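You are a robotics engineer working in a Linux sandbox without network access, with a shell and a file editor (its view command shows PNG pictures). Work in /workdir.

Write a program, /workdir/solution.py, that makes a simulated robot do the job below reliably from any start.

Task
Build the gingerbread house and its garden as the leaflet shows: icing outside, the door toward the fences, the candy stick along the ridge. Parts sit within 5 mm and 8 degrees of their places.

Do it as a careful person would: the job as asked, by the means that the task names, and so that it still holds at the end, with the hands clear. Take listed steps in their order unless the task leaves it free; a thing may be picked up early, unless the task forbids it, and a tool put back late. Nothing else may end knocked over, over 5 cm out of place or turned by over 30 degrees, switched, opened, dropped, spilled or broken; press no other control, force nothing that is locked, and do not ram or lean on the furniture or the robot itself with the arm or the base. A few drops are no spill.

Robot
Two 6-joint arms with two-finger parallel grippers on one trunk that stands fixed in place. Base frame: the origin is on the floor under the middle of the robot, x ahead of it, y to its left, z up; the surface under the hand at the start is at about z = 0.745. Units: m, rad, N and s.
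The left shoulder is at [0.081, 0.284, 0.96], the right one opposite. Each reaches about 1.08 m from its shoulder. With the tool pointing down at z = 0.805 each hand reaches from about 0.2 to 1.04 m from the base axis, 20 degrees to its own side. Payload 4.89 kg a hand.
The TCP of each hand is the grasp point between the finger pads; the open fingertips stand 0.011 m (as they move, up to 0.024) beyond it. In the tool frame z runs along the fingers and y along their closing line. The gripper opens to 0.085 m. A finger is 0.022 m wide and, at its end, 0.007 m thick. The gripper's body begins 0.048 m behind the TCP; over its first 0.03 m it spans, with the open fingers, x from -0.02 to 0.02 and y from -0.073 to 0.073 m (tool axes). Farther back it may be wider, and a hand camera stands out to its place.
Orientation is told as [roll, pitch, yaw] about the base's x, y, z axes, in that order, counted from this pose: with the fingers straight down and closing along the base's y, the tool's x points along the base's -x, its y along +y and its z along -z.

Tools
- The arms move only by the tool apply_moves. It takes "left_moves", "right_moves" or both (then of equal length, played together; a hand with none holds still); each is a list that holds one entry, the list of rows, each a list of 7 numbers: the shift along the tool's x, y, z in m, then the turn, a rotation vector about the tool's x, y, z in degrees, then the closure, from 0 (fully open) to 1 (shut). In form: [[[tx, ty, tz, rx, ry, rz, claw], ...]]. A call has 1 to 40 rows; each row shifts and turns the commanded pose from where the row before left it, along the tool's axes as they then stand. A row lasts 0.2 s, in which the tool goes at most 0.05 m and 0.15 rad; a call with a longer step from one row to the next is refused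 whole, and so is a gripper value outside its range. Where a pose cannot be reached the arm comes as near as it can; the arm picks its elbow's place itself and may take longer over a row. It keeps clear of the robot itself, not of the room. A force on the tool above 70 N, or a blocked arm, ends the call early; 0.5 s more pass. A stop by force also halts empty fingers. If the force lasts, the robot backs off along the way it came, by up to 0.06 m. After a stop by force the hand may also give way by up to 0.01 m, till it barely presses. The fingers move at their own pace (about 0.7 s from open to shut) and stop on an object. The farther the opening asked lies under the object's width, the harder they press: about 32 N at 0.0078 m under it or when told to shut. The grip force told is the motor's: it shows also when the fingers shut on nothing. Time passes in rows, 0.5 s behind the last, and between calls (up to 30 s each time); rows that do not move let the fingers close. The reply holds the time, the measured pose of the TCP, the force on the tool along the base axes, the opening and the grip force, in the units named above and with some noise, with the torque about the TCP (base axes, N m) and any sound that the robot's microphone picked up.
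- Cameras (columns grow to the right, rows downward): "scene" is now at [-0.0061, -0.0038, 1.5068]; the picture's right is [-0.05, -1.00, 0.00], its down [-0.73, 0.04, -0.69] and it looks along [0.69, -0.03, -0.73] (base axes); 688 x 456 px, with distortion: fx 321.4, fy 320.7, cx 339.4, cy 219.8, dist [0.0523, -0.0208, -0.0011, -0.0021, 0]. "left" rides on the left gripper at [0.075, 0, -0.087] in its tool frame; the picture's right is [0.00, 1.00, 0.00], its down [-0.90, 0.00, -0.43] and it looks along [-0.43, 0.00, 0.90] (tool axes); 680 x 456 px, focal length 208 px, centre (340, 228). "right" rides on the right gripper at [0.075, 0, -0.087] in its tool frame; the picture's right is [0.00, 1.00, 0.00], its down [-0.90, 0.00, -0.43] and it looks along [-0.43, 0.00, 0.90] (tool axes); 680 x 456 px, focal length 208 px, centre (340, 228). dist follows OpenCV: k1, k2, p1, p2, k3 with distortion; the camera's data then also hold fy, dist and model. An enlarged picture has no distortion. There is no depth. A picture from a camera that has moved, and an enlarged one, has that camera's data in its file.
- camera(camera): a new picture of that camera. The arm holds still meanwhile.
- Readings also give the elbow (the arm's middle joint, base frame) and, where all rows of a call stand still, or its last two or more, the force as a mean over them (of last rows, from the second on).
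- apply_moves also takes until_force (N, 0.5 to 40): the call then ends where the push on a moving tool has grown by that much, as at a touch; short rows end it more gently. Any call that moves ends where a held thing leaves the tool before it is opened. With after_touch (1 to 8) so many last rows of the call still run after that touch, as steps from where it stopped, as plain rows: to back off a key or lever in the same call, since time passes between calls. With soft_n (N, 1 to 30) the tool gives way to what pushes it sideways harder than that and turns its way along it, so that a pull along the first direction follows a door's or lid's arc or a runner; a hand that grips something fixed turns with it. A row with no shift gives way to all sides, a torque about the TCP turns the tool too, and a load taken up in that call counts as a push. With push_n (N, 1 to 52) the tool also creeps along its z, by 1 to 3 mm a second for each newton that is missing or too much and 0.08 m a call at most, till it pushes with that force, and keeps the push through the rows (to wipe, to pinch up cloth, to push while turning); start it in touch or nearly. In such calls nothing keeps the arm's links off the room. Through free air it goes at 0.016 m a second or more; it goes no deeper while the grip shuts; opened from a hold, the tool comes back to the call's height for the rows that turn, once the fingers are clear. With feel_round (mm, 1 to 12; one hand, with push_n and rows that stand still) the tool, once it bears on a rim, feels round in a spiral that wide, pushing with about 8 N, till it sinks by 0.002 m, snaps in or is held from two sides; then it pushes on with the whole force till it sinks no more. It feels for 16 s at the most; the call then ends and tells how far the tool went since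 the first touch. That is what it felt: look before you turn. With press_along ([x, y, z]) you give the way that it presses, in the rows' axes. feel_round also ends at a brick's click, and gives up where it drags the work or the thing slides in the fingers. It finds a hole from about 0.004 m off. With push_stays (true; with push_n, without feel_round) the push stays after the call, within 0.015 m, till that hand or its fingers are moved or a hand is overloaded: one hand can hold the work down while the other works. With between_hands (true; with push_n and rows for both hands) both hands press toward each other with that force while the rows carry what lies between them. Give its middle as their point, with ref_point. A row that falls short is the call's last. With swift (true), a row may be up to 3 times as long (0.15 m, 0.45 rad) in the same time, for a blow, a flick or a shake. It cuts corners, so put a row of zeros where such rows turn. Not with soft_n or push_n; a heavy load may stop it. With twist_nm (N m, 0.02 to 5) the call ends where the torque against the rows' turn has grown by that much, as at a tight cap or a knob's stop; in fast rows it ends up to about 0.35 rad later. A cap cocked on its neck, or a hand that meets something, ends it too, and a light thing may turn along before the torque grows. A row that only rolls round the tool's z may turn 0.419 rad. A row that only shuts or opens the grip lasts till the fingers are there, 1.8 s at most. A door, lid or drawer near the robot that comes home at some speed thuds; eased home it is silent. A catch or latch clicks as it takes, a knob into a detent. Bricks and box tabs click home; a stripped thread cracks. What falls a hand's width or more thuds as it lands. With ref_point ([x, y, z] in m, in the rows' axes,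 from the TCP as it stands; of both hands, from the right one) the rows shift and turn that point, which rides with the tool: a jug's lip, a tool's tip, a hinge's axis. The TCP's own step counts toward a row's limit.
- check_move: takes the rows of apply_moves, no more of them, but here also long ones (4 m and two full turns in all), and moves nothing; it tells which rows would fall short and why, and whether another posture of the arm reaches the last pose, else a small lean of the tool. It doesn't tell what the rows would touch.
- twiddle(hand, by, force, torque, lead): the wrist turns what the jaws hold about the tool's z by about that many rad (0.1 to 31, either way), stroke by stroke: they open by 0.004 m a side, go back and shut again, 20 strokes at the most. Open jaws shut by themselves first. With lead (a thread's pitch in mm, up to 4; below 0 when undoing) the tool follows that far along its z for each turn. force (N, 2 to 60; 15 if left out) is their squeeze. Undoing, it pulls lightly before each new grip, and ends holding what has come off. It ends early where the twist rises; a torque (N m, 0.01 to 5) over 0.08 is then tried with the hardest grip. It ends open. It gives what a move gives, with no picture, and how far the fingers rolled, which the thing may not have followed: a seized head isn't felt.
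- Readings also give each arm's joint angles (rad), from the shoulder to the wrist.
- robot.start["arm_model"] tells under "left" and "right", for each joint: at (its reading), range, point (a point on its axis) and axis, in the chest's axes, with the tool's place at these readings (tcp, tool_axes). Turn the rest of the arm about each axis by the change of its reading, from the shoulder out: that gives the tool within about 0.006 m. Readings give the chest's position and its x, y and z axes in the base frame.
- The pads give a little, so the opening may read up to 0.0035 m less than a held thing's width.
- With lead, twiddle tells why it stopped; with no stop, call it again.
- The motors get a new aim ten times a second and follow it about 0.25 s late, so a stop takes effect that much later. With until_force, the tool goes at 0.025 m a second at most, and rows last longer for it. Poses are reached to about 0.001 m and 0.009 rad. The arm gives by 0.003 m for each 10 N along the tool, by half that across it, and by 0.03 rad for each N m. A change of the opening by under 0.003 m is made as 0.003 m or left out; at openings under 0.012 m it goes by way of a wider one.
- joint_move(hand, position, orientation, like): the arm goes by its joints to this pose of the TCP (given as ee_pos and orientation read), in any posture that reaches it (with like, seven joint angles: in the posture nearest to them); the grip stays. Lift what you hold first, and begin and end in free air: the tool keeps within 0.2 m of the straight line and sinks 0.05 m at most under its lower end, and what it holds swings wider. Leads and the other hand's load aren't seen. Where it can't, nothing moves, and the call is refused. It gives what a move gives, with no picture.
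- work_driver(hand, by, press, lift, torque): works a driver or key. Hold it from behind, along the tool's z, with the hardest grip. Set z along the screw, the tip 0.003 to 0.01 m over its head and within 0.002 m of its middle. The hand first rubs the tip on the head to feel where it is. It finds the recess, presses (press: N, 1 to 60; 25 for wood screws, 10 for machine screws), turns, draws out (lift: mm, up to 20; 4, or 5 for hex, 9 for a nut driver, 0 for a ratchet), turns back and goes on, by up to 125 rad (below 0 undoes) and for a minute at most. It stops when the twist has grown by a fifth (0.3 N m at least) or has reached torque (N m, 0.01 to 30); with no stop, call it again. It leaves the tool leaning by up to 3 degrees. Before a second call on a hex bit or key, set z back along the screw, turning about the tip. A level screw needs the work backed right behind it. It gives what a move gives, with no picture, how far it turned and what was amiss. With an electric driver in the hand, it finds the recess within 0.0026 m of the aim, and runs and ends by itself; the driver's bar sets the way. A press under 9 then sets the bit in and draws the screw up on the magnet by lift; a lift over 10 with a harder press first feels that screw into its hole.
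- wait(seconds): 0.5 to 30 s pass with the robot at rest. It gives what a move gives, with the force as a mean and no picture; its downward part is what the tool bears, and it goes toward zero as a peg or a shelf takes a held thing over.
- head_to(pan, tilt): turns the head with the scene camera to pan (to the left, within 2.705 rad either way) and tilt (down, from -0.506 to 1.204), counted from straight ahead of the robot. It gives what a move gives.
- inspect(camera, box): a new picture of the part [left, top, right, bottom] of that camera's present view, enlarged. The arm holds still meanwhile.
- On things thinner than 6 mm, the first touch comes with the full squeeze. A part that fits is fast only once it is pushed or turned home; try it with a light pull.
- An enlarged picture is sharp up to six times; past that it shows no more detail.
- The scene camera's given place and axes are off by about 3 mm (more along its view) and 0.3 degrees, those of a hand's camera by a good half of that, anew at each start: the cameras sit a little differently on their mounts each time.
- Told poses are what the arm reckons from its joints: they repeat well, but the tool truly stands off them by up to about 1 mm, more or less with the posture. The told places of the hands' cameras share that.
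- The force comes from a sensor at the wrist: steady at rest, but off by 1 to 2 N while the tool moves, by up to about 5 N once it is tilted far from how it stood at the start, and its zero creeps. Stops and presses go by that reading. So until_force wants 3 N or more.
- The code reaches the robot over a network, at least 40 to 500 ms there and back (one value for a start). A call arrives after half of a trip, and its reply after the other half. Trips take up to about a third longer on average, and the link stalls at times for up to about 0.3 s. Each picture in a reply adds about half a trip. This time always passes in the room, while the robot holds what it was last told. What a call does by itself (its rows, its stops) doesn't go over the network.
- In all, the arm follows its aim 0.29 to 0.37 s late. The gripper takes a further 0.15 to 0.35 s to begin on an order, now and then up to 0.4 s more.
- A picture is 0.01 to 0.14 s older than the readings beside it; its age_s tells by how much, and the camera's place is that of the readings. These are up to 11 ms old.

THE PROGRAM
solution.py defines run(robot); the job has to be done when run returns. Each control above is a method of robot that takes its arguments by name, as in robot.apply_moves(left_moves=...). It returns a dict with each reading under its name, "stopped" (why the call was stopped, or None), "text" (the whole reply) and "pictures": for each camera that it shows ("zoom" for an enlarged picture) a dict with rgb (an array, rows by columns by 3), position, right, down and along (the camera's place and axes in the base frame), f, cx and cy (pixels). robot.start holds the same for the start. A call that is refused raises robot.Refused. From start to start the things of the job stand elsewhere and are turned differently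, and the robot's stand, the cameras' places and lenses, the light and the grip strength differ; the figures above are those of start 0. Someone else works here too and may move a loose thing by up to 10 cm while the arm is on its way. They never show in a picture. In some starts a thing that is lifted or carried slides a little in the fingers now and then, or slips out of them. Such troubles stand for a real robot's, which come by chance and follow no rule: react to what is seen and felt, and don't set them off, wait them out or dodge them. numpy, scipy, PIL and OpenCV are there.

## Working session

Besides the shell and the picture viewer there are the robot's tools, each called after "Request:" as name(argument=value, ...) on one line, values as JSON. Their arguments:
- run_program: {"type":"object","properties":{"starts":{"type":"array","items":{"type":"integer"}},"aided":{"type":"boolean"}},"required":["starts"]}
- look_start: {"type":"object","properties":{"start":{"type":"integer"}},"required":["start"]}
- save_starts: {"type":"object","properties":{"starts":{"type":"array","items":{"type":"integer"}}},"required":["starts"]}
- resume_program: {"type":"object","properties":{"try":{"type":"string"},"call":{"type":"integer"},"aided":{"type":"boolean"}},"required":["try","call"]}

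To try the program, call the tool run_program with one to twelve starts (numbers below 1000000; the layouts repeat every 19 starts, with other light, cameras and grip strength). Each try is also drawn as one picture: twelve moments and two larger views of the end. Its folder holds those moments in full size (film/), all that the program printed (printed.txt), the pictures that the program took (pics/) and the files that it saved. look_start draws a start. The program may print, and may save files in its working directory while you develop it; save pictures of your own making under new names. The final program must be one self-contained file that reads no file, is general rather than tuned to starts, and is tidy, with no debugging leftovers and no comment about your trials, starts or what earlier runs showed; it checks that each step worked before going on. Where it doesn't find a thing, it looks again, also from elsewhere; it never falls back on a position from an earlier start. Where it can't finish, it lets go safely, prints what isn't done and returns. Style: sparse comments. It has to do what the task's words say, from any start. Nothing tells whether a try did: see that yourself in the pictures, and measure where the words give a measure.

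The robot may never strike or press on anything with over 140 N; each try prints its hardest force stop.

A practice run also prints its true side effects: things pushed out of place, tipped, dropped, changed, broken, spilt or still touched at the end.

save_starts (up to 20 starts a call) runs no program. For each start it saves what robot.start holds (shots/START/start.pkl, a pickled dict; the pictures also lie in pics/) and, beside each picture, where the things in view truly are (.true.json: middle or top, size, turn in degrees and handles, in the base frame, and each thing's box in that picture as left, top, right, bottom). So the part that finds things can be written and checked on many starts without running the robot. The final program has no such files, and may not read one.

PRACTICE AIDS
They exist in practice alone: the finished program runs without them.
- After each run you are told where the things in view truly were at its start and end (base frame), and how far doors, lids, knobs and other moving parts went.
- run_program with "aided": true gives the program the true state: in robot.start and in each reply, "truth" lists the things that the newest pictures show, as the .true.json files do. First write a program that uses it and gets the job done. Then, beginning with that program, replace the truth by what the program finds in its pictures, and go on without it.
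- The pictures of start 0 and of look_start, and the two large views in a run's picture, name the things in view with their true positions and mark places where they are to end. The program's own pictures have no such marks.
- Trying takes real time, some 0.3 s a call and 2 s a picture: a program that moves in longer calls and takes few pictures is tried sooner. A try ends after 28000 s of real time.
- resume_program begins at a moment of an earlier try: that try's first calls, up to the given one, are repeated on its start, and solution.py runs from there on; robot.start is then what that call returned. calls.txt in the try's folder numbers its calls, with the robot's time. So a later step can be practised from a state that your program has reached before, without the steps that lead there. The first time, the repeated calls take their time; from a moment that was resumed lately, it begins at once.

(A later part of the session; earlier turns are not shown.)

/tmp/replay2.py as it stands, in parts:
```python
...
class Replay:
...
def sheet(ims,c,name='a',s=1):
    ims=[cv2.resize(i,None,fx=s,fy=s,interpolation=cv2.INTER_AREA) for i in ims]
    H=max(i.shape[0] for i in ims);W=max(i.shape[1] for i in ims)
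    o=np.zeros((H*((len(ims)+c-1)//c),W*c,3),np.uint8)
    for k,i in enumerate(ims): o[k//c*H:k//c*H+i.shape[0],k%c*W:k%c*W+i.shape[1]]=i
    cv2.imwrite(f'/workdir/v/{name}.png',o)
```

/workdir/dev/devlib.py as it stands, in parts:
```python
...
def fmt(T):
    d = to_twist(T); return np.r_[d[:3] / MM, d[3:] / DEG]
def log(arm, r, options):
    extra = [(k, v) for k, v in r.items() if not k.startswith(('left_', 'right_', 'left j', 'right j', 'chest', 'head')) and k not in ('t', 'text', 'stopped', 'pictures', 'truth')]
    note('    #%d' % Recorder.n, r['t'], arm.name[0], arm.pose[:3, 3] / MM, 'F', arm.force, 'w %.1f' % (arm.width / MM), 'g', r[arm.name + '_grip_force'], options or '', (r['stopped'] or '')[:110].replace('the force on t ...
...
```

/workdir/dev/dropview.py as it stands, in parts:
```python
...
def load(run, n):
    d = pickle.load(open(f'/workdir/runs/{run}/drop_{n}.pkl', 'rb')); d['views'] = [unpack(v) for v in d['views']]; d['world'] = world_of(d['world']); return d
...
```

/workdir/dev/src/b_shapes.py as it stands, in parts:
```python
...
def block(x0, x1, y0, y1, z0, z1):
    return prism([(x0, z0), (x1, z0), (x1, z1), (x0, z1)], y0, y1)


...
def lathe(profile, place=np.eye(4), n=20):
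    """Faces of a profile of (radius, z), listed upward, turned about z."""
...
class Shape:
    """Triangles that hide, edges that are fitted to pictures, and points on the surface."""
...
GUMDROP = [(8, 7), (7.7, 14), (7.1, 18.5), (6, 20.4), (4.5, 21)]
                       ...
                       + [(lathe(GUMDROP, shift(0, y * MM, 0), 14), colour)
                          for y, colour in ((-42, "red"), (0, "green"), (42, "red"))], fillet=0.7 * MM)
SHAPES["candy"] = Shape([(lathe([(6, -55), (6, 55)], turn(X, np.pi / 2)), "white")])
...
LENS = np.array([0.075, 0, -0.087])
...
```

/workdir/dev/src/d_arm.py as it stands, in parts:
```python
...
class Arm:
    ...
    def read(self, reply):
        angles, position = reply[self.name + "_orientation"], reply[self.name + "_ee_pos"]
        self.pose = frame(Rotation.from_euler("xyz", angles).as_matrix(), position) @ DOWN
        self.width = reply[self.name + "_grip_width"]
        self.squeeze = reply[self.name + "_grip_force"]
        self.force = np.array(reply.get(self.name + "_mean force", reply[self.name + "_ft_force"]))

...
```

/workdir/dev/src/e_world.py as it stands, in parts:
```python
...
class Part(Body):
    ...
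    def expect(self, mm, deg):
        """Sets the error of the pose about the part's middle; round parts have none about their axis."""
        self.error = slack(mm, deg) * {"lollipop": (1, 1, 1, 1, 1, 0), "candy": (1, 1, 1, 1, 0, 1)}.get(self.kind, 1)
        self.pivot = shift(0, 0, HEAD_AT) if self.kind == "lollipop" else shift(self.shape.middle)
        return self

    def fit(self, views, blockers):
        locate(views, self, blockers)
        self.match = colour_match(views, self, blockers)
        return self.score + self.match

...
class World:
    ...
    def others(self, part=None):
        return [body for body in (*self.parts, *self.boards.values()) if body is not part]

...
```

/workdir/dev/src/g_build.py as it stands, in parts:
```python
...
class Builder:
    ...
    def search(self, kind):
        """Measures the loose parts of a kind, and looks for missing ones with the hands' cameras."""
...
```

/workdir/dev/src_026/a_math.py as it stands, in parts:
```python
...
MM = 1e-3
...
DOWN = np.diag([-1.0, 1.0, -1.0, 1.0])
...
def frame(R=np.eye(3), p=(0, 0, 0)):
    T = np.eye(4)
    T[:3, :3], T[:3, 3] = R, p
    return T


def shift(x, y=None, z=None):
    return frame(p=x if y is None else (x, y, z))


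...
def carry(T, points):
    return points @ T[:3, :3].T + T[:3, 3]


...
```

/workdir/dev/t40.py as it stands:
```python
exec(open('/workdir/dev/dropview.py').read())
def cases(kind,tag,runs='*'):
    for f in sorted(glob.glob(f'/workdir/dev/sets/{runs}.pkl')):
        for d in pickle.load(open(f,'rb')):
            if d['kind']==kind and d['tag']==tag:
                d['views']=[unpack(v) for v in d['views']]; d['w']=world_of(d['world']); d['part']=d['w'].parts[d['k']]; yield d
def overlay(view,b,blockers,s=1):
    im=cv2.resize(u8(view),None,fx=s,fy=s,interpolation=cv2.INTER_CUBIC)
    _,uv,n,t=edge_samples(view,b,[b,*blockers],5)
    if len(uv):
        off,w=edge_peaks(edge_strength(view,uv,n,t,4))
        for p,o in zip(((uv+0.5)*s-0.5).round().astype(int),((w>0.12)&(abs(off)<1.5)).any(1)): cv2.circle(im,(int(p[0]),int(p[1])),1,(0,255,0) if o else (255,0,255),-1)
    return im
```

```bash
cd /workdir; ls runs/029_start112/ | grep -E "roof"; cat dev/sh.py; cat dev/collect.py | head -60; cat dev/dropview.py
```

```text
s185_study_roof.jpg
s191_study_roof.jpg
s195_fetch_roof.jpg
s199_fetch_roof.jpg
s207_sight_roof.jpg
s211_sight_roof.jpg
s218_placed_roof.jpg
s222_fetch_roof.jpg
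s226_fetch_roof.jpg
s234_sight_roof.jpg
s238_sight_roof.jpg
s242_sight_roof.jpg
s249_placed_roof.jpg
import cv2,numpy as np,sys,glob
# sh.py scale run:n run:n ...
ims=[]
for a in sys.argv[2:]:
    run,n=a.split(':'); f=glob.glob(f'/workdir/runs/{run}/s{int(n):03d}_*.jpg')[0]; a=cv2.imread(f)
    t=[a[y:y+456,x:x+680] for y in range(0,a.shape[0],456) for x in (0,680)][:3]; t+=[t[0]*0]*(3-len(t)); ims.append(np.hstack(t))
s=float(sys.argv[1]); cv2.imwrite('/workdir/v/a.png',cv2.resize(np.vstack(ims),None,fx=s,fy=s,interpolation=cv2.INTER_AREA))
# collect.py RUN KIND: the views of each fetch/sight/placed of a kind
exec(open('/workdir/dev/dropview.py').read().replace("'/tmp/rp","'/tmp/rp").replace("exec(open('/workdir/dev/replay.py').read())","import sys;exec(open('/workdir/dev/replay.py').read().replace('/tmp/rp','/tmp/rp_'+sys.argv[1]))"))
import re
run_=sys.argv[1]; D=f'/workdir/runs/{run_}'; CAP=1e9
r=Replay(run_); b=Builder(r); b.calibrate()
log_=open(D+'/log.txt').read().split('\n')
ws=sorted(int(f[-7:-4]) for f in glob.glob(D+'/w*.pkl'))
shots=sorted((int(os.path.basename(f)[1:4]),)+tuple(os.path.basename(f)[5:-4].split('_')) for f in glob.glob(D+'/s*_*_*.jpg'))
lines={t:[l for l in log_ if l.startswith(t+' ')] for t in('fetch','sight','placed','study')}
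def vec(l): return np.array(re.search(r'\[(.*?)\]',l)[1].split(),float)
def pose_of(v): return to_pose(v*slack(1,1))
OUT=[];cnt={t:0 for t in lines}
for n,tag,kind in shots:
    l=lines[tag][cnt[tag]]; cnt[tag]+=1
    if tag=='fetch': pose=pose_of(vec(l)); nf=n; hold=None
    if kind not in sys.argv[2:] or tag=='study': continue
    w=b.world=world_of(pickle.load(open(D+'/w%03d.pkl'%max(k for k in ws if k<n),'rb')))
    for a in b.arms: a.read(r.get(max(k for k in range(n) if r.L[k][0]!='inspect')))
    arm=next(a for a in b.arms if a.name==r.L[n-2][1]['camera'])
    part=min((p for p in w.parts if p.kind==kind),key=lambda p:gap(p.pose,pose)[0])
    if tag=='fetch': part.pose=pose
    if tag=='sight':
        if hold is None:
            k=nf+3; a=Arm(Fake,arm.name); a.read(r.get(k)); hold=inv(a.pose)@pose
        part.pose=arm.pose@hold
    if tag=='placed':
        later=[k for k in ws if k>=n]
        if not later: continue
        w2=world_of(pickle.load(open(D+'/w%03d.pkl'%min(later),'rb')))
        part.pose=min((p for p in w2.parts if p.kind==kind),key=lambda p:np.linalg.norm(p.middle-arm.pose[:3,3])).pose
    r.k=n-3
    views=b.measure(arm,part.corners,None)
    OUT.append(dict(run=run_,tag=tag,kind=kind,n=n,views=[pack(v) for v in views],world=dump_world(w),k=w.parts.index(part),tool=arm.pose,line=l))
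pickle.dump(OUT,open(f'/workdir/dev/sets/{run_}.pkl','wb')); print(run_,len(OUT))
exec(open('/workdir/dev/replay.py').read())
def unpack(d):
    v = View.__new__(View); vars(v).update(d); v.rgb = cv2.imdecode(d['jpg'], 1).astype(np.float32) / 0.75
    v.hands = [Body(gripper_shape(*k), T) for k, T in d['hands']]; v.camera = None; v.closed = {}; return v
def world_of(d):
    w = World(); w.boards = {n: Body(SHAPES[n], T) for n, T in d['boards'].items()}; w.leaflet = Body(SHAPES['leaflet'], d['leaflet'])
    for k, T, b, m in d['parts']:
        p = Part(k, T, w.boards.get(b)); p.mark = m; w.parts.append(p)
    return w
def load(run, n):
    d = pickle.load(open(f'/workdir/runs/{run}/drop_{n}.pkl', 'rb')); d['views'] = [unpack(v) for v in d['views']]; d['world'] = world_of(d['world']); return d
def u8(v): return v.rgb[:, :, ::-1].clip(0, 255).astype(np.uint8).copy()
class Fake:
    start = {f'{s}_{k}': v for s in ('left', 'right') for k, v in dict(orientation=[0, 0, 0], ee_pos=[0.6, 0, 1], grip_width=0.085, grip_force=0, ft_force=[0, 0, 0]).items()}
def planner_of(w):
    for p in w.parts: p.plain = False
    w.sort_out([]); return Planner(w, [Arm(Fake, 'left'), Arm(Fake, 'right')], np.array([0, 0, 1.5]))
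def built(w, n, keep=()):
    """the first n parts in their places"""
    w.parts = list(keep)
    for k, m, T in list(chain(*STEPS))[:n]:
        p = Part(k, w.boards['base'].pose @ T, w.boards['base']); p.mark = m; w.parts.append(p)
def tell(plan):
    if not plan: return None
    return ' '.join(map(str, (plan.part.kind, plan.arm.name, round(plan.cost, 1), fmt(plan.grasp.tool), plan.grasp.width.round(3), plan.grasp.approach.round(3), 'FINAL' if plan.place.final else 'rest', fmt(plan.place.local), [round(np.arccos(min(1, -(T @ plan.grasp.tool)[2, 2])) / DEG) for T in (plan.part.pose, plan.place.pose)])))
```

```bash
cd /workdir; python3 dev/sh.py 1 029_start112:234 029_start112:211
```

```text
(no output)
```

View /workdir/v/a.png

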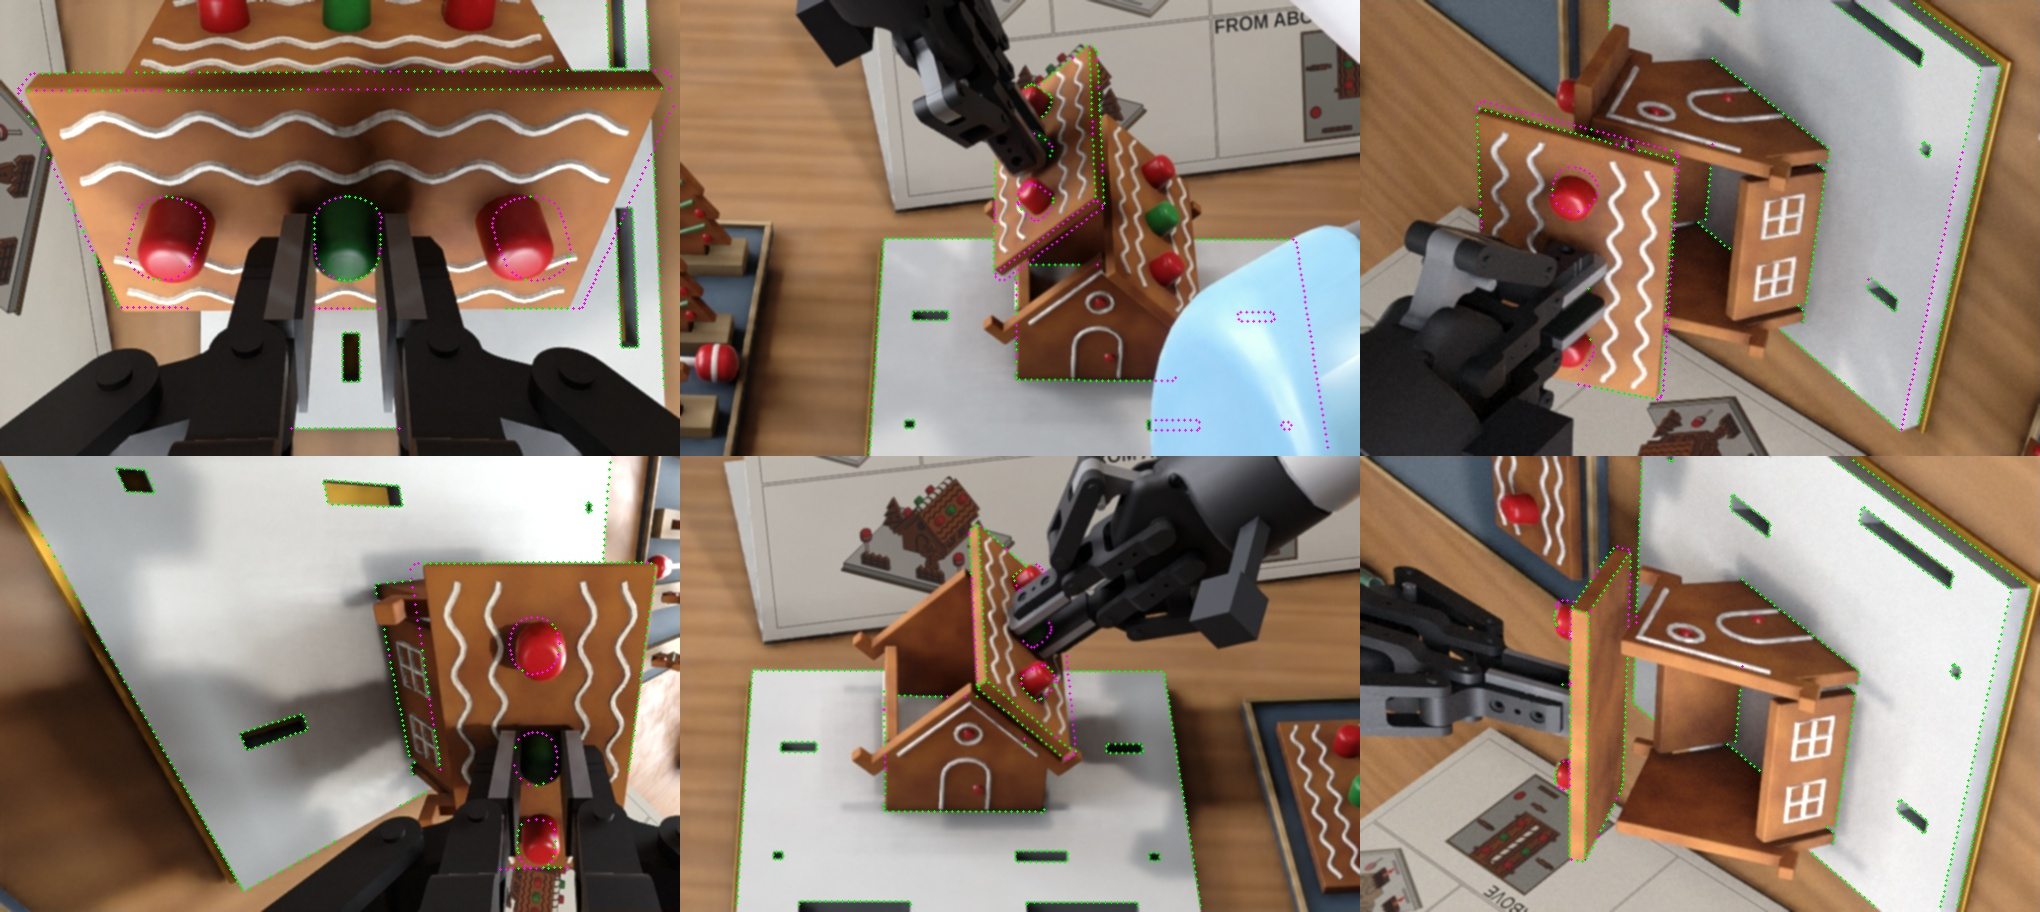

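```bash
cd /workdir; python3 - <<'E'
import json,glob
f=sorted(glob.glob('shots/*/**/*.true.json',recursive=True))[0]
d=json.load(open(f))
L=d['things'] if isinstance(d,dict) else d
for t in L:
    if 'roof' in t['name'] or 'gum' in t['name']: print(t)
E
sed -n 1,200p dev/t40.py | tail -5; nproc
```

```text
{'name': 'gingerbread roof', 'centre': [0.709, -0.271, 0.761], 'size': [0.073, 0.13, 0.021], 'yaw': -90.0, 'tilt': 0, 'foot_top_z': [0.751, 0.772], 'box': [15, 186, 86, 242]}
{'name': 'gingerbread roof', 'centre': [0.708, -0.376, 0.761], 'size': [0.073, 0.13, 0.021], 'yaw': -90.0, 'tilt': 0, 'foot_top_z': [0.751, 0.772], 'box': [0, 186, 41, 242]}
{'name': 'roof board', 'centre': [0.663, -0.349, 0.755], 'size': [0.26, 0.27, 0.02], 'yaw': -90.0, 'tilt': 0, 'foot_top_z': [0.745, 0.765], 'box': [0, 125, 100, 250]}
    _,uv,n,t=edge_samples(view,b,[b,*blockers],5)
    if len(uv):
        off,w=edge_peaks(edge_strength(view,uv,n,t,4))
        for p,o in zip(((uv+0.5)*s-0.5).round().astype(int),((w>0.12)&(abs(off)<1.5)).any(1)): cv2.circle(im,(int(p[0]),int(p[1])),1,(0,255,0) if o else (255,0,255),-1)
    return im
2
```

```bash
cd /workdir; cat > dev/t41.py <<'E'
exec(open('/workdir/dev/dropview.py').read())
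r=Replay('029_start112')
def P(rep,n):
    return frame(Rotation.from_euler("xyz", rep[n+'_orientation']).as_matrix(), rep[n+'_ee_pos']) @ DOWN
last=None
for k in range(190,250):
    name,kw,rep=r.L[k]
    if name=='inspect' and kw['camera']=='right':
        p=rep['pictures']['zoom']; told=frame(np.array([p['right'],p['down'],p['along']]).T,p['position'])
        has='right_ee_pos' in rep
        print(k,has,kw['box'],round(p['f'],1),p['cx'],p['cy'],fmt(inv(P(last,'right'))@told).round(2), fmt(inv(P(last,'right'))@P(rep,'right')).round(2) if has else '')
    if name=='apply_moves': last=rep
print(rep.keys())
E
python3 dev/t41.py
```

```text
191 False [252, 83, 417, 194] 854.4 362.6 595.7 [ 75.79   0.47 -88.7  -20.01 -19.95  88.43] 
193 False [221, 103, 463, 266] 581.9 334.4 349.7 [ 75.26  -1.04 -88.25 -20.02 -19.97  88.36] 
197 False [165, 83, 517, 320] 400.2 338.1 279.0 [ 75.4   -0.76 -88.22 -19.99 -20.03  88.48] 
205 False [45, 85, 419, 336] 377.9 536.2 259.8 [ 74.54   1.52 -87.74 -19.94 -20.06  88.47] 
209 False [20, 85, 422, 354] 351.8 541.3 242.4 [ 74.72   1.51 -87.48 -19.98 -19.97  88.44] 
216 False [99, 96, 425, 314] 433.8 502.7 276.0 [ 74.62   1.65 -87.33 -19.99 -19.95  88.45] 
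220 False [206, 52, 477, 234] 521.1 336.2 441.0 [ 73.87  -0.28 -88.1  -20.01 -20.    88.5 ] 
224 False [153, 46, 529, 298] 376.1 338.2 329.3 [ 73.66  -0.49 -88.15 -20.02 -20.01  88.4 ] 
232 False [210, 167, 465, 338] 554.6 346.7 162.7 [ 75.09  -0.39 -88.48 -20.09 -19.92  88.44] 
236 False [210, 167, 465, 338] 554.6 346.7 162.7 [ 74.92  -0.47 -88.99 -20.1  -19.96  88.42] 
240 False [210, 167, 468, 340] 548.2 342.6 160.8 [ 74.75  -0.41 -88.74 -20.   -19.96  88.36] 
247 False [224, 175, 454, 330] 611.9 342.9 155.9 [ 74.99  -0.53 -88.95 -20.   -19.98  88.37] 
dict_keys(['stopped', 'text', '6.00 times; it has an f, cx and cy of its own', 'pictures'])
```

```bash
cd /workdir; cat > dev/t41.py <<'E'
exec(open('/workdir/dev/dropview.py').read())
def P(rep,n):
    return frame(Rotation.from_euler("xyz", rep[n+'_orientation']).as_matrix(), rep[n+'_ee_pos']) @ DOWN
for run in ('029_start112','029_start113','029_start115'):
  r=Replay(run)
  for side in ('left','right'):
    last=None;A=[];B=[];RR=[]
    for k in range(len(r.L)):
        name,kw,rep=r.L[k]
        if name=='inspect' and kw['camera']==side:
            p=rep['pictures']['zoom']; told=frame(np.array([p['right'],p['down'],p['along']]).T,p['position'])
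            T=P(last,side); A.append(np.c_[T[:3,:3],np.eye(3)]); B.append(told[:3,3]-T[:3,3]); RR.append(fmt(inv(T)@told)[3:])
        if 'left_ee_pos' in rep: last=rep
    A=np.vstack(A);B=np.concatenate(B)
    x=np.linalg.lstsq(A,B,rcond=None)[0]; x0=np.linalg.lstsq(A[:,:3],B,rcond=None)[0]
    print(run,side,(x/MM).round(2),'res',(np.std(A@x-B)/MM).round(3),'without',(x0/MM).round(2),(np.std(A[:,:3]@x0-B)/MM).round(3),np.mean(RR,0).round(2),np.std(RR,0).round(3))
print(r.L[100][2]['text'])
E
python3 dev/t41.py
```

```text
029_start112 left [ 75.07  -0.03 -86.93   1.01   0.8    0.59] res 0.153 without [ 74.59   0.17 -87.57] 0.48 [-19.97 -19.97  88.42] [0.04 0.04 0.04]
029_start112 right [ 75.1   -0.07 -87.29   0.24   0.91   1.16] res 0.194 without [ 75.21   0.63 -88.  ] 0.461 [-19.97 -20.01  88.42] [0.05 0.04 0.04]
029_start113 left [ 75.06  -0.01 -87.3    0.59   0.94   0.26] res 0.163 without [ 75.1    0.36 -87.59] 0.417 [-19.98 -19.95  88.32] [0.08 0.07 0.04]
029_start113 right [ 75.07   0.07 -87.18   0.     0.85   1.27] res 0.142 without [ 75.36   1.07 -88.02] 0.409 [-19.95 -19.88  88.36] [0.05 0.06 0.04]
029_start115 left [ 75.1    0.   -87.34  -1.26  -0.16   0.22] res 0.191 without [ 75.54  -0.17 -87.69] 0.541 [-19.97 -20.01  88.47] [0.06 0.06 0.05]
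029_start115 right [ 75.09  -0.04 -87.22  -0.77  -0.63   1.32] res 0.181 without [ 75.46  -0.11 -88.68] 0.412 [-20.04 -20.03  88.43] [0.07 0.04 0.05]
2.93 times; it has an f, cx and cy of its own
```

```bash
cd /workdir; cat dev/replay.py; ls runs/029_start112 | grep -v -E "^s[0-9]|^w[0-9]"; grep -h calib runs/029_start11[235]/log.txt | cut -c1-330
```

```text
# usage: exec this; r = Replay('runs/013_start5'); run code with it inside /tmp/rp
import pickle,os,sys,glob,time
os.environ['REPLAY']='1'; os.makedirs('/tmp/rp',exist_ok=True); os.chdir('/tmp/rp'); os.system('rm -f /tmp/rp/*')
for f in sorted(glob.glob('/workdir/dev/src/*.py'))+['/workdir/dev/devlib.py']: exec(compile(open(f).read(),f,'exec'))
np.set_printoptions(precision=2,suppress=True,linewidth=200)
class End(Exception): pass
class Replay:
    class Refused(Exception): pass
    def __init__(s,run):
        s.L=[]; f=open(f'/workdir/runs/{run}/calls.pkl','rb')
        try:
            while 1: s.L.append(pickle.load(f))
        except EOFError: pass
        s.k=0; s.start=s.get(0)
    def get(s,k):
        r=dict(s.L[k][2]); r['pictures']={c:{**p,'rgb':cv2.imdecode(p['rgb'],1)} for c,p in r['pictures'].items()}; return r
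    def __getattr__(s,name):
        def call(**kw):
            if name=='apply_moves':
                if s.k+1>=len(s.L): raise End
                if s.L[s.k+1][0]!=name:
                    return s.get(max(k for k in range(s.k+1) if s.L[k][0] in(name,'start')))
            else:
                while s.k+1<len(s.L) and s.L[s.k+1][0]!=name: s.k+=1
            s.k+=1
            if s.k>=len(s.L): raise End
            return s.get(s.k)
        return call
def sheet(ims,c,name='a',s=1):
    ims=[cv2.resize(i,None,fx=s,fy=s,interpolation=cv2.INTER_AREA) for i in ims]
    H=max(i.shape[0] for i in ims);W=max(i.shape[1] for i in ims)
    o=np.zeros((H*((len(ims)+c-1)//c),W*c,3),np.uint8)
    for k,i in enumerate(ims): o[k//c*H:k//c*H+i.shape[0],k%c*W:k%c*W+i.shape[1]]=i
    cv2.imwrite(f'/workdir/v/{name}.png',o)
calls.pkl
calls.txt
film
film.png
log.txt
pics
printed.txt
solution.py
calib [(array([726.1 , -48.35, 749.27,  -0.  ,   0.06, -90.23]), 1.0), (array([726.41, -49.9 , 749.54,  -0.05,   0.02, -90.23]), 1.0), (array([724.97, -50.2 , 749.43,  -0.07,  -0.02, -90.22]), 1.0)]
calib [725.69 -49.39 751. -0. 0. -90.21] 1.0 [-7.35 -1.78 6.78 -0.1 0.24 -0.07] [0.2 -0.08 -1.83 0.03 -0.01 -0.02]
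calib [(array([726.33, -50.37, 754.63,  -0.02,  -0.11, -89.93]), 1.0), (array([723.27, -50.8 , 754.58,  -0.14,  -0.03, -89.94]), 0.99), (array([724.26, -48.  , 754.65,  -0.01,   0.14, -89.95]), 1.0)]
calib [725.3 -49.41 751. -0. 0. -90.11] 1.0 [-7.11 -1.7 6.37 -0.12 0.23 -0.15] [0.28 -0.88 3.66 -0.18 -0. 0.18]
calib [(array([687.07, -13.85, 750.04,   0.03,   0.2 , -88.37]), 1.0), (array([687.5 , -14.93, 749.88,   0.07,   0.01, -88.39]), 0.99), (array([685.92, -15.26, 749.99,  -0.08,  -0.04, -88.4 ]), 1.0)]
calib [686.66 -14.64 751. 0. 0. -88.39] 1.0 [-0.78 -1.43 -2.86 -0.03 -0.05 -0.26] [0.67 0.12 -1.11 0.1 -0.09 -0.05]
calib [(array([686.05, -15.92, 751.75,  -0.04,   0.08, -88.32]), 1.0), (array([685.65, -11.66, 751.4 ,   0.16,   0.11, -88.3 ]), 1.0), (array([689.23, -12.77, 752.06,   0.15,  -0.05, -88.32]), 1.0)]
calib [686.95 -14.26 751. 0. 0. -88.37] 1.0 [-0.9 -1.78 -2.78 -0.04 -0.06 -0.26] [-1.27 0.75 1.17 0.09 -0.2 -0.04]
calib [(array([700.31, -57.29, 749.95,   0.11,  -0.01, -92.77]), 1.0), (array([700.09, -58.9 , 749.85,  -0.03,  -0.11, -92.77]), 1.0), (array([698.61, -57.65, 750.13,  -0.1 ,   0.01, -92.77]), 1.0)]
calib [699.57 -57.72 751. -0. -0. -92.76] 1.0 [-1.92 4.73 -7. -0.11 0.03 0.22] [0.32 0.42 -0.98 0.13 0.07 0.03]
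calib [(array([699.27, -58.85, 753.18,   0.13,   0.09, -92.49]), 1.0), (array([699.61, -55.19, 752.78,   0.13,  -0.04, -92.45]), 0.99), (array([702.67, -56.13, 753.22,   0.03,  -0.14, -92.45]), 1.0)]
calib [700.1 -57.39 751. 0. -0. -92.66] 1.0 [-1.79 4.16 -6.85 -0.12 0. 0.15] [-1.82 0.6 2.54 0.21 -0.12 0.15]
```

```bash
cd /workdir; sed -i 's/((-42, "red"), (0, "green"), (42, "red"))/((-40, "red"), (0, "green"), (40, "red"))/' dev/src/b_shapes.py; cat > dev/t42.py <<'E'
exec(open('/workdir/dev/t40.py').read())
import re
ims=[]
for d in cases('roof','sight','029*'):
    p=d['part']; V=d['views']; B=d['w'].others(p); start=p.pose
    cal=[l for l in open(f"/workdir/runs/{d['run']}/log.txt") if l.startswith('calib') and 'array' not in l]
    cz=re.findall(r'\[(.*?)\]',cal[V[0].name=='right'])[-1]
    out=[]
    for vs in (V[:1],V[1:]):
        p.pose=start; p.expect(3,1.5).fit(vs,B); p.expect(1.5,1).fit(vs,B); out.append((p.pose,p.score))
    a,b=[carry(inv(V[0].pose),carry(T,np.array([0,0,.014])))/MM for T,_ in out]
    c=carry(inv(V[0].pose),carry(start,np.array([0,0,.014])))/MM
    print(d['run'][-3:],d['n'],V[0].name[0],'own-others',a-b,'own-start',a-c,[round(s,2) for _,s in out],'cam',cz)
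E
timeout 550 python3 dev/t42.py
```

```text
111 221 r own-others [ 0.11  0.34 -0.1 ] own-start [-2.79  0.42 -0.53] [np.float64(0.53), np.float64(0.58)] cam 0.22 -0.04 -0.39 0.02 -0.04 0. 
111 225 r own-others [ 2.31  0.57 -0.29] own-start [-0.39  0.57 -0.56] [np.float64(0.66), np.float64(0.55)] cam 0.22 -0.04 -0.39 0.02 -0.04 0. 
111 269 r own-others [ 2.4  -0.52  0.71] own-start [-0.72 -1.08  2.85] [np.float64(0.48), np.float64(0.53)] cam 0.22 -0.04 -0.39 0.02 -0.04 0. 
111 273 r own-others [ 4.76 -0.59  1.99] own-start [ 1.45 -1.01  1.71] [np.float64(0.52), np.float64(0.63)] cam 0.22 -0.04 -0.39 0.02 -0.04 0. 
111 277 r own-others [ 2.56 -0.4   3.08] own-start [-0.3  -1.48  2.82] [np.float64(0.51), np.float64(0.57)] cam 0.22 -0.04 -0.39 0.02 -0.04 0. 
112 207 r own-others [ 0.95 -1.22  3.11] own-start [ 0.64 -1.07  3.48] [np.float64(0.57), np.float64(0.64)] cam 0.28 -0.88 3.66 -0.18 -0. 0.18
112 211 r own-others [-0.3   0.46  0.05] own-start [-0.47  0.18  0.62] [np.float64(0.57), np.float64(0.65)] cam 0.28 -0.88 3.66 -0.18 -0. 0.18
112 234 r own-others [ 2.93 -0.07  4.35] own-start [ 0.14 -1.44  2.72] [np.float64(0.6), np.float64(0.63)] cam 0.28 -0.88 3.66 -0.18 -0. 0.18
112 238 r own-others [ 2.61 -0.38  4.27] own-start [-0.34 -1.16  2.11] [np.float64(0.61), np.float64(0.69)] cam 0.28 -0.88 3.66 -0.18 -0. 0.18
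112 242 r own-others [ 4.25 -0.46  1.14] own-start [ 0.37 -1.33  2.5 ] [np.float64(0.62), np.float64(0.61)] cam 0.28 -0.88 3.66 -0.18 -0. 0.18
113 228 r own-others [ 2.09 -0.17 -0.22] own-start [ 0.99 -0.36 -0.  ] [np.float64(0.6), np.float64(0.67)] cam -1.27 0.75 1.17 0.09 -0.2 -0.04
113 232 r own-others [-1.03  0.82 -1.53] own-start [-1.97  0.06 -1.26] [np.float64(0.56), np.float64(0.57)] cam -1.27 0.75 1.17 0.09 -0.2 -0.04
113 262 r own-others [-1.68  0.18  0.98] own-start [ 1.18 -1.28  0.22] [np.float64(0.57), np.float64(0.58)] cam -1.27 0.75 1.17 0.09 -0.2 -0.04
113 266 r own-others [-1.87  0.25  0.92] own-start [ 1.18 -1.07 -0.37] [np.float64(0.57), np.float64(0.66)] cam -1.27 0.75 1.17 0.09 -0.2 -0.04
113 270 r own-others [-2.27  1.94  6.72] own-start [-0.46 -0.83  7.04] [np.float64(0.72), np.float64(0.58)] cam -1.27 0.75 1.17 0.09 -0.2 -0.04
114 191 r own-others [-0.32  0.11  0.24] own-start [-1.22 -0.69  0.32] [np.float64(0.55), np.float64(0.58)] cam 0.75 -0.68 -1.54 0.01 0.11 -0.02
114 195 r own-others [-4.87  2.65  0.9 ] own-start [-1.01 -0.84  0.77] [np.float64(0.56), np.float64(0.62)] cam 0.75 -0.68 -1.54 0.01 0.11 -0.02
114 219 l own-others [-1.64 -1.01  7.27] own-start [ 0.55 -2.77  5.25] [np.float64(0.58), np.float64(0.6)] cam -0.6 0.05 -0.49 0.16 -0.06 -0.02
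114 223 l own-others [-3.3  -0.47  7.31] own-start [ 0.47 -2.66  5.29] [np.float64(0.59), np.float64(0.64)] cam -0.6 0.05 -0.49 0.16 -0.06 -0.02
114 227 l own-others [-1.76 -1.79  7.17] own-start [ 0.43 -3.3   5.1 ] [np.float64(0.56), np.float64(0.64)] cam -0.6 0.05 -0.49 0.16 -0.06 -0.02
115 196 r own-others [0.06 0.12 0.41] own-start [-2.04  0.25  0.02] [np.float64(0.58), np.float64(0.65)] cam -1.82 0.6 2.54 0.21 -0.12 0.15
115 200 r own-others [ 0.67 -0.61  1.18] own-start [-1.31 -0.32  0.65] [np.float64(0.57), np.float64(0.66)] cam -1.82 0.6 2.54 0.21 -0.12 0.15
115 244 r own-others [ 2.09 -0.18  0.96] own-start [-0.73 -1.3   2.25] [np.float64(0.53), np.float64(0.58)] cam -1.82 0.6 2.54 0.21 -0.12 0.15
115 248 r own-others [ 3.18 -0.32  4.88] own-start [-0.19 -1.53  5.13] [np.float64(0.61), np.float64(0.66)] cam -1.82 0.6 2.54 0.21 -0.12 0.15
115 252 r own-others [ 2.45 -0.3   3.42] own-start [ 0.67 -0.68  4.98] [np.float64(0.57), np.float64(0.6)] cam -1.82 0.6 2.54 0.21 -0.12 0.15
116 194 r own-others [ 0.64 -1.07  1.7 ] own-start [-1.01 -0.88  0.72] [np.float64(0.55), np.float64(0.64)] cam -0.05 -1.1 2.53 0.19 0.2 -0.14
116 198 r own-others [ 1.84 -2.19  3.4 ] own-start [ 0.78 -1.52  2.52] [np.float64(0.53), np.float64(0.64)] cam -0.05 -1.1 2.53 0.19 0.2 -0.14
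116 221 r own-others [4.3  0.17 3.46] own-start [ 0.64 -1.39  3.69] [np.float64(0.57), np.float64(0.59)] cam -0.05 -1.1 2.53 0.19 0.2 -0.14
116 225 r own-others [4.29 0.26 2.68] own-start [ 0.64 -1.33  3.1 ] [np.float64(0.55), np.float64(0.66)] cam -0.05 -1.1 2.53 0.19 0.2 -0.14
116 267 r own-others [-5.39  0.04  1.48] own-start [-1.07  1.93  2.93] [np.float64(0.42), np.float64(0.59)] cam -0.05 -1.1 2.53 0.19 0.2 -0.14
116 271 r own-others [-1.52  0.44  1.52] own-start [2.41 2.17 2.82] [np.float64(0.44), np.float64(0.67)] cam -0.05 -1.1 2.53 0.19 0.2 -0.14
116 275 r own-others [-2.36 -1.14  6.15] own-start [ 0.67 -0.44  8.81] [np.float64(0.47), np.float64(0.59)] cam -0.05 -1.1 2.53 0.19 0.2 -0.14
117 193 r own-others [ 0.39 -0.92  2.18] own-start [ 0.3  -1.2   2.14] [np.float64(0.65), np.float64(0.56)] cam 0.37 0.11 -4.44 -0.04 0. 0.12
117 197 r own-others [-0.38  0.23  0.18] own-start [-0.34 -0.01  0.42] [np.float64(0.75), np.float64(0.56)] cam 0.37 0.11 -4.44 -0.04 0. 0.12
117 221 r own-others [ 2.01 -2.37  5.08] own-start [-0.05 -2.91  3.55] [np.float64(0.67), np.float64(0.69)] cam 0.37 0.11 -4.44 -0.04 0. 0.12
117 225 r own-others [ 2.14 -1.92  3.57] own-start [ 0.16 -2.54  2.16] [np.float64(0.59), np.float64(0.71)] cam 0.37 0.11 -4.44 -0.04 0. 0.12
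117 229 r own-others [ 0.24 -0.89 -2.42] own-start [-1.94 -0.53 -1.78] [np.float64(0.52), np.float64(0.62)] cam 0.37 0.11 -4.44 -0.04 0. 0.12
118 184 r own-others [-0.08  0.11 -0.22] own-start [-2.07 -1.98 -1.19] [np.float64(0.55), np.float64(0.72)] cam 0.34 0.87 2.41 -0. -0.04 0.12
118 188 r own-others [ 2.96 -0.17  0.91] own-start [ 1.42 -2.4  -0.07] [np.float64(0.57), np.float64(0.74)] cam 0.34 0.87 2.41 -0. -0.04 0.12
118 192 r own-others [ 2.55 -0.85 -1.98] own-start [ 0.5  -2.35 -0.68] [np.float64(0.58), np.float64(0.66)] cam 0.34 0.87 2.41 -0. -0.04 0.12
118 215 r own-others [ 0.14 -0.09 -0.28] own-start [-0.94 -0.54 -0.02] [np.float64(0.71), np.float64(0.64)] cam 0.34 0.87 2.41 -0. -0.04 0.12
118 219 r own-others [ 0.95 -0.05  0.09] own-start [-0.8  -0.28 -0.57] [np.float64(0.7), np.float64(0.61)] cam 0.34 0.87 2.41 -0. -0.04 0.12
```

```bash
cd /workdir; cat > dev/t43.py <<'E'
exec(open('/workdir/dev/t40.py').read())
ims=[]
for d in cases('roof','sight','029*'):
    if (d['run'][-3:],d['n']) not in (('114',223),('112',211),('117',197),('118',215)): continue
    p=d['part']; V=d['views']; B=d['w'].others(p)
    p.expect(2,1.5).fit(V,B)
    print(d['run'],p.score)
    ims.append(overlay(V[0],p,B,1.5))
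sheet(ims,2)
E
timeout 550 python3 dev/t43.py
```

```text
029_start112 0.6136012364760433
029_start114 0.5895765472312704
029_start117 0.599112426035503
029_start118 0.6078740157480315
```

View /workdir/v/a.png

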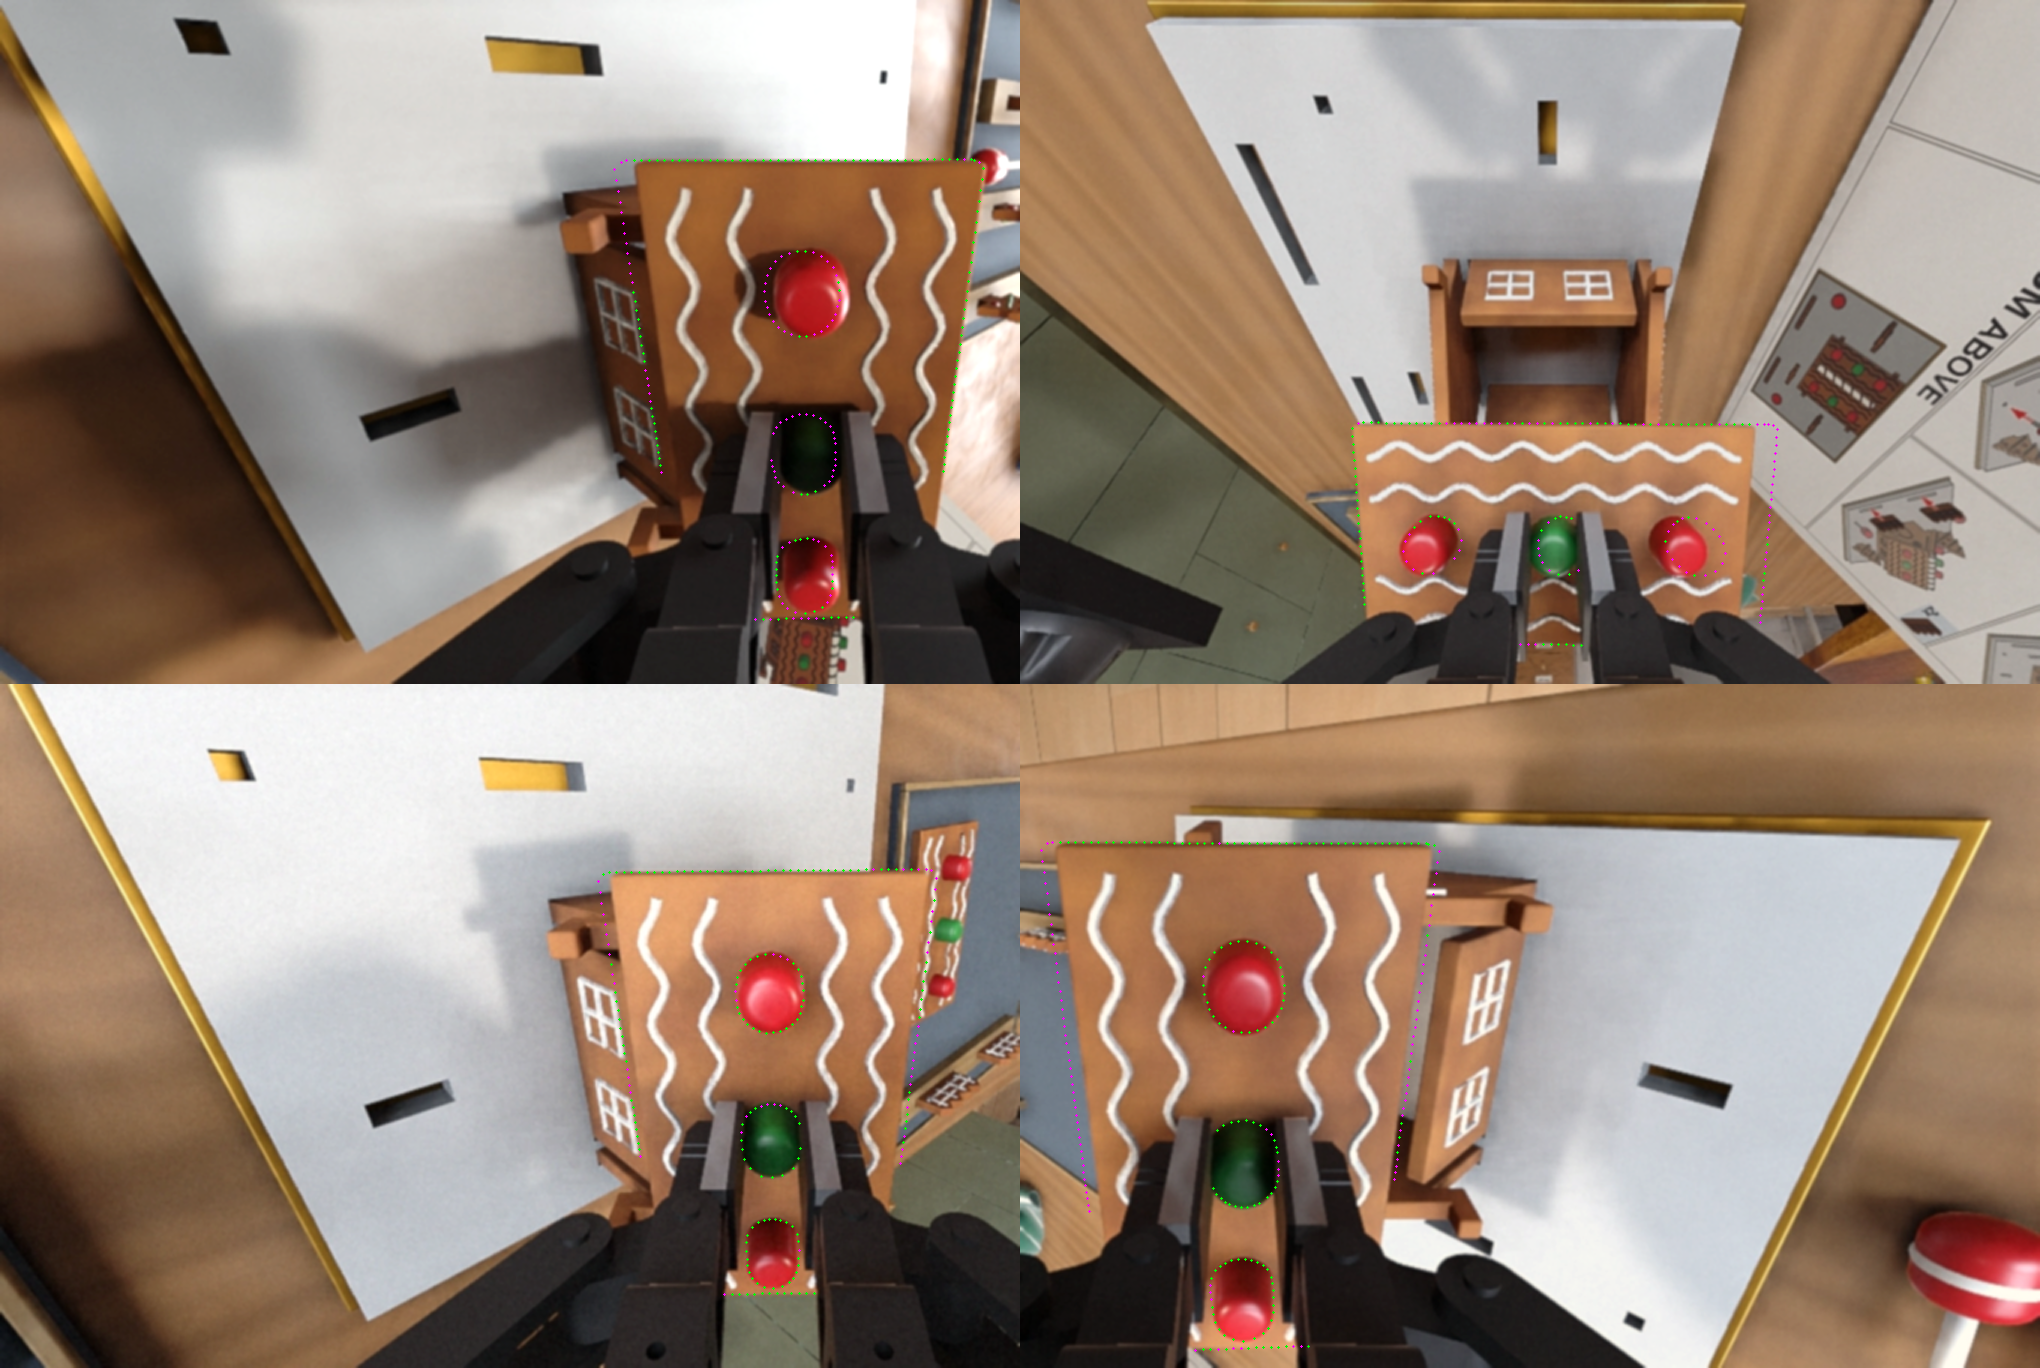

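```bash
cd /workdir; cat > dev/t44.py <<'E'
exec(open('/workdir/dev/t40.py').read())
import re
def roof(sx,sy):
    S=np.diag([sx,sy,1.])
    return Shape([([f@S for f in block(-36.5, 36.5, -65, 65, 0, 7)], "brown")]+[([f@S for f in lathe(GUMDROP, shift(0, y * MM, 0), 14)], c) for y,c in ((-40, "red"), (0, "green"), (40, "red"))], fillet=0.7 * MM)
SC=(1.0,0.98,0.96,0.94,0.92,0.9)
SH={(ax,s):roof(s if ax==0 else 1,s if ax==1 else 1) for ax in (0,1) for s in SC}
for tag in ('sight','placed'):
  seen=set()
  for d in cases('roof',tag,'029*'):
    p=d['part']; V=d['views']; B=d['w'].others(p); start=p.pose
    ax=int(np.argmax(abs((inv(start)@d['tool'])[:2,1])))
    if (d['run'],ax) in seen: continue
    seen.add((d['run'],ax))
    L=open(f"/workdir/runs/{d['run']}/log.txt").read()
    g=[re.search(r' w .*? g \S+',l)[0] for l in L.split('\n') if l.startswith('    #') and int(l.split()[0][1:])<d['n']][-1 if tag=='sight' else -3]
    out=[]
    for s in SC[:6 if tag=='sight' else 3]:
        p.shape=SH[ax,s]; p.pose=start; p.expect(2,1.5).fit(V,B); out.append(p.score)
    print(tag,d['run'][-3:],d['n'],ax,np.array(out),g,flush=True)
E
timeout 550 python3 dev/t44.py
```

```text
sight 111 221 0 [0.57 0.58 0.65 0.77 0.69 0.63]  w 14.7 g 12.6
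sight 111 269 1 [0.54 0.56 0.64 0.78 0.63 0.6 ]  w 14.4 g 12.4
sight 112 207 0 [0.6  0.64 0.75 0.73 0.68 0.61]  w 14.8 g 7.0
sight 112 234 1 [0.58 0.61 0.76 0.6  0.62 0.59]  w 14.8 g 7.5
sight 113 228 0 [0.64 0.63 0.7  0.81 0.74 0.7 ]  w 14.7 g 12.4
sight 113 262 1 [0.56 0.6  0.73 0.77 0.65 0.63]  w 14.3 g 11.5
sight 114 191 0 [0.57 0.6  0.67 0.78 0.68 0.65]  w 15.2 g 10.8
sight 114 219 1 [0.58 0.57 0.72 0.75 0.64 0.63]  w 14.4 g 8.9
sight 115 196 0 [0.62 0.65 0.75 0.78 0.69 0.62]  w 15.2 g 8.2
sight 115 244 1 [0.55 0.59 0.74 0.61 0.59 0.56]  w 14.9 g 7.0
sight 116 194 0 [0.58 0.65 0.65 0.78 0.77 0.7 ]  w 14.9 g 15.2
sight 116 221 1 [0.55 0.59 0.68 0.76 0.61 0.59]  w 14.3 g 12.6
sight 117 193 0 [0.58 0.62 0.74 0.64 0.57 0.51]  w 15.3 g 7.8
sight 118 184 0 [0.64 0.66 0.73 0.84 0.72 0.7 ]  w 14.7 g 9.9
placed 111 233 0 [0.74 0.74 0.64]  w 14.7 g 12.9
placed 111 284 1 [0.8  0.62 0.56]  w 14.4 g 12.4
placed 112 218 0 [0.75 0.75 0.66]  w 14.8 g 6.8
placed 112 249 1 [0.86 0.64 0.6 ]  w 14.8 g 7.4
placed 113 240 0 [0.77 0.76 0.64]  w 14.7 g 12.8
placed 113 277 1 [0.75 0.57 0.54]  w 14.3 g 10.8
placed 114 202 0 [0.75 0.74 0.62]  w 15.2 g 10.9
placed 114 235 1 [0.73 0.59 0.53]  w 14.4 g 9.9
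placed 115 207 0 [0.74 0.73 0.65]  w 15.2 g 8.1
placed 115 259 1 [0.82 0.63 0.59]  w 14.9 g 7.2
placed 116 205 0 [0.75 0.75 0.65]  w 14.9 g 16.3
placed 116 282 1 [0.72 0.53 0.49]  w 14.3 g 12.2
placed 117 204 0 [0.67 0.5  0.4 ]  w 15.3 g 7.4
placed 118 199 0 [0.76 0.81 0.67]  w 14.7 g 9.9
```

```bash
cd /workdir; cat > dev/t45.py <<'E'
exec(open('/workdir/dev/dropview.py').read())
def P(rep,n):
    return frame(Rotation.from_euler("xyz", rep[n+'_orientation']).as_matrix(), rep[n+'_ee_pos']) @ DOWN
for run in ('029_start112','029_start113','029_start115'):
  s=pickle.load(open(f'/workdir/runs/{run}/calls.pkl','rb'))[2]
  for side in ('left','right'):
    T=P(s,side); m=s['arm_model'][side]
    tcp=np.array(s['chest position'])+np.array(m['tcp'])@np.array(s['chest axes'])
    print(run,side,'cam-ee',(np.array(s['pictures'][side]['position'])-carry(T,LENS))/MM,'model-ee',(tcp-T[:3,3])/MM,m['tcp'],s[side+'_ee_pos'],s['pictures'][side]['position'])
r=Replay('029_start112')
for k in (1,2,10,200,300):
    if 'left_ee_pos' in r.L[k][2]: print(r.L[k][2]['left_ee_pos'],r.L[k][2]['left_orientation'])
E
python3 dev/t45.py
```

```text
029_start112 left cam-ee [1.2 1.  0.5] model-ee [ 0.27  0.06 -0.2 ] [0.6901, 0.3733, 0.0438] [0.6901, 0.373, 1.0039] [0.62 0.37 1.09]
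029_start112 right cam-ee [0.5 1.2 1.6] model-ee [ 0.35 -0.13  0.  ] [0.6642, -0.2691, 0.097] [0.664, -0.2692, 1.0569] [ 0.59 -0.27  1.15]
029_start113 left cam-ee [0.5  1.15 0.  ] model-ee [-0.11  0.27 -0.4 ] [0.6521, 0.4739, 0.1268] [0.6523, 0.4735, 1.0871] [0.58 0.47 1.17]
029_start113 right cam-ee [-0.43  0.82  1.25] model-ee [-0.25 -0.13 -0.3 ] [0.6611, -0.2432, 0.1222] [0.6613, -0.2432, 1.0824] [ 0.59 -0.24  1.17]
029_start115 left cam-ee [-1.4  0.   0.5] model-ee [ 0.1  0.2 -0. ] [0.6282, 0.3048, 0.1159] [0.6281, 0.3047, 1.0759] [0.55 0.3  1.16]
029_start115 right cam-ee [-0.84 -0.78  1.43] model-ee [ 0.1  0.1 -0.1] [0.5343, -0.169, 0.1245] [0.5342, -0.169, 1.0846] [ 0.46 -0.17  1.17]
[0.4898, 0.44, 1.0998] [-0.56, -0.004, 0.455]
[0.49, 0.44, 1.1] [-0.56, -0.002, 0.454]
[0.4921, 0.4405, 1.1008] [-0.558, 0.002, 0.45]
```

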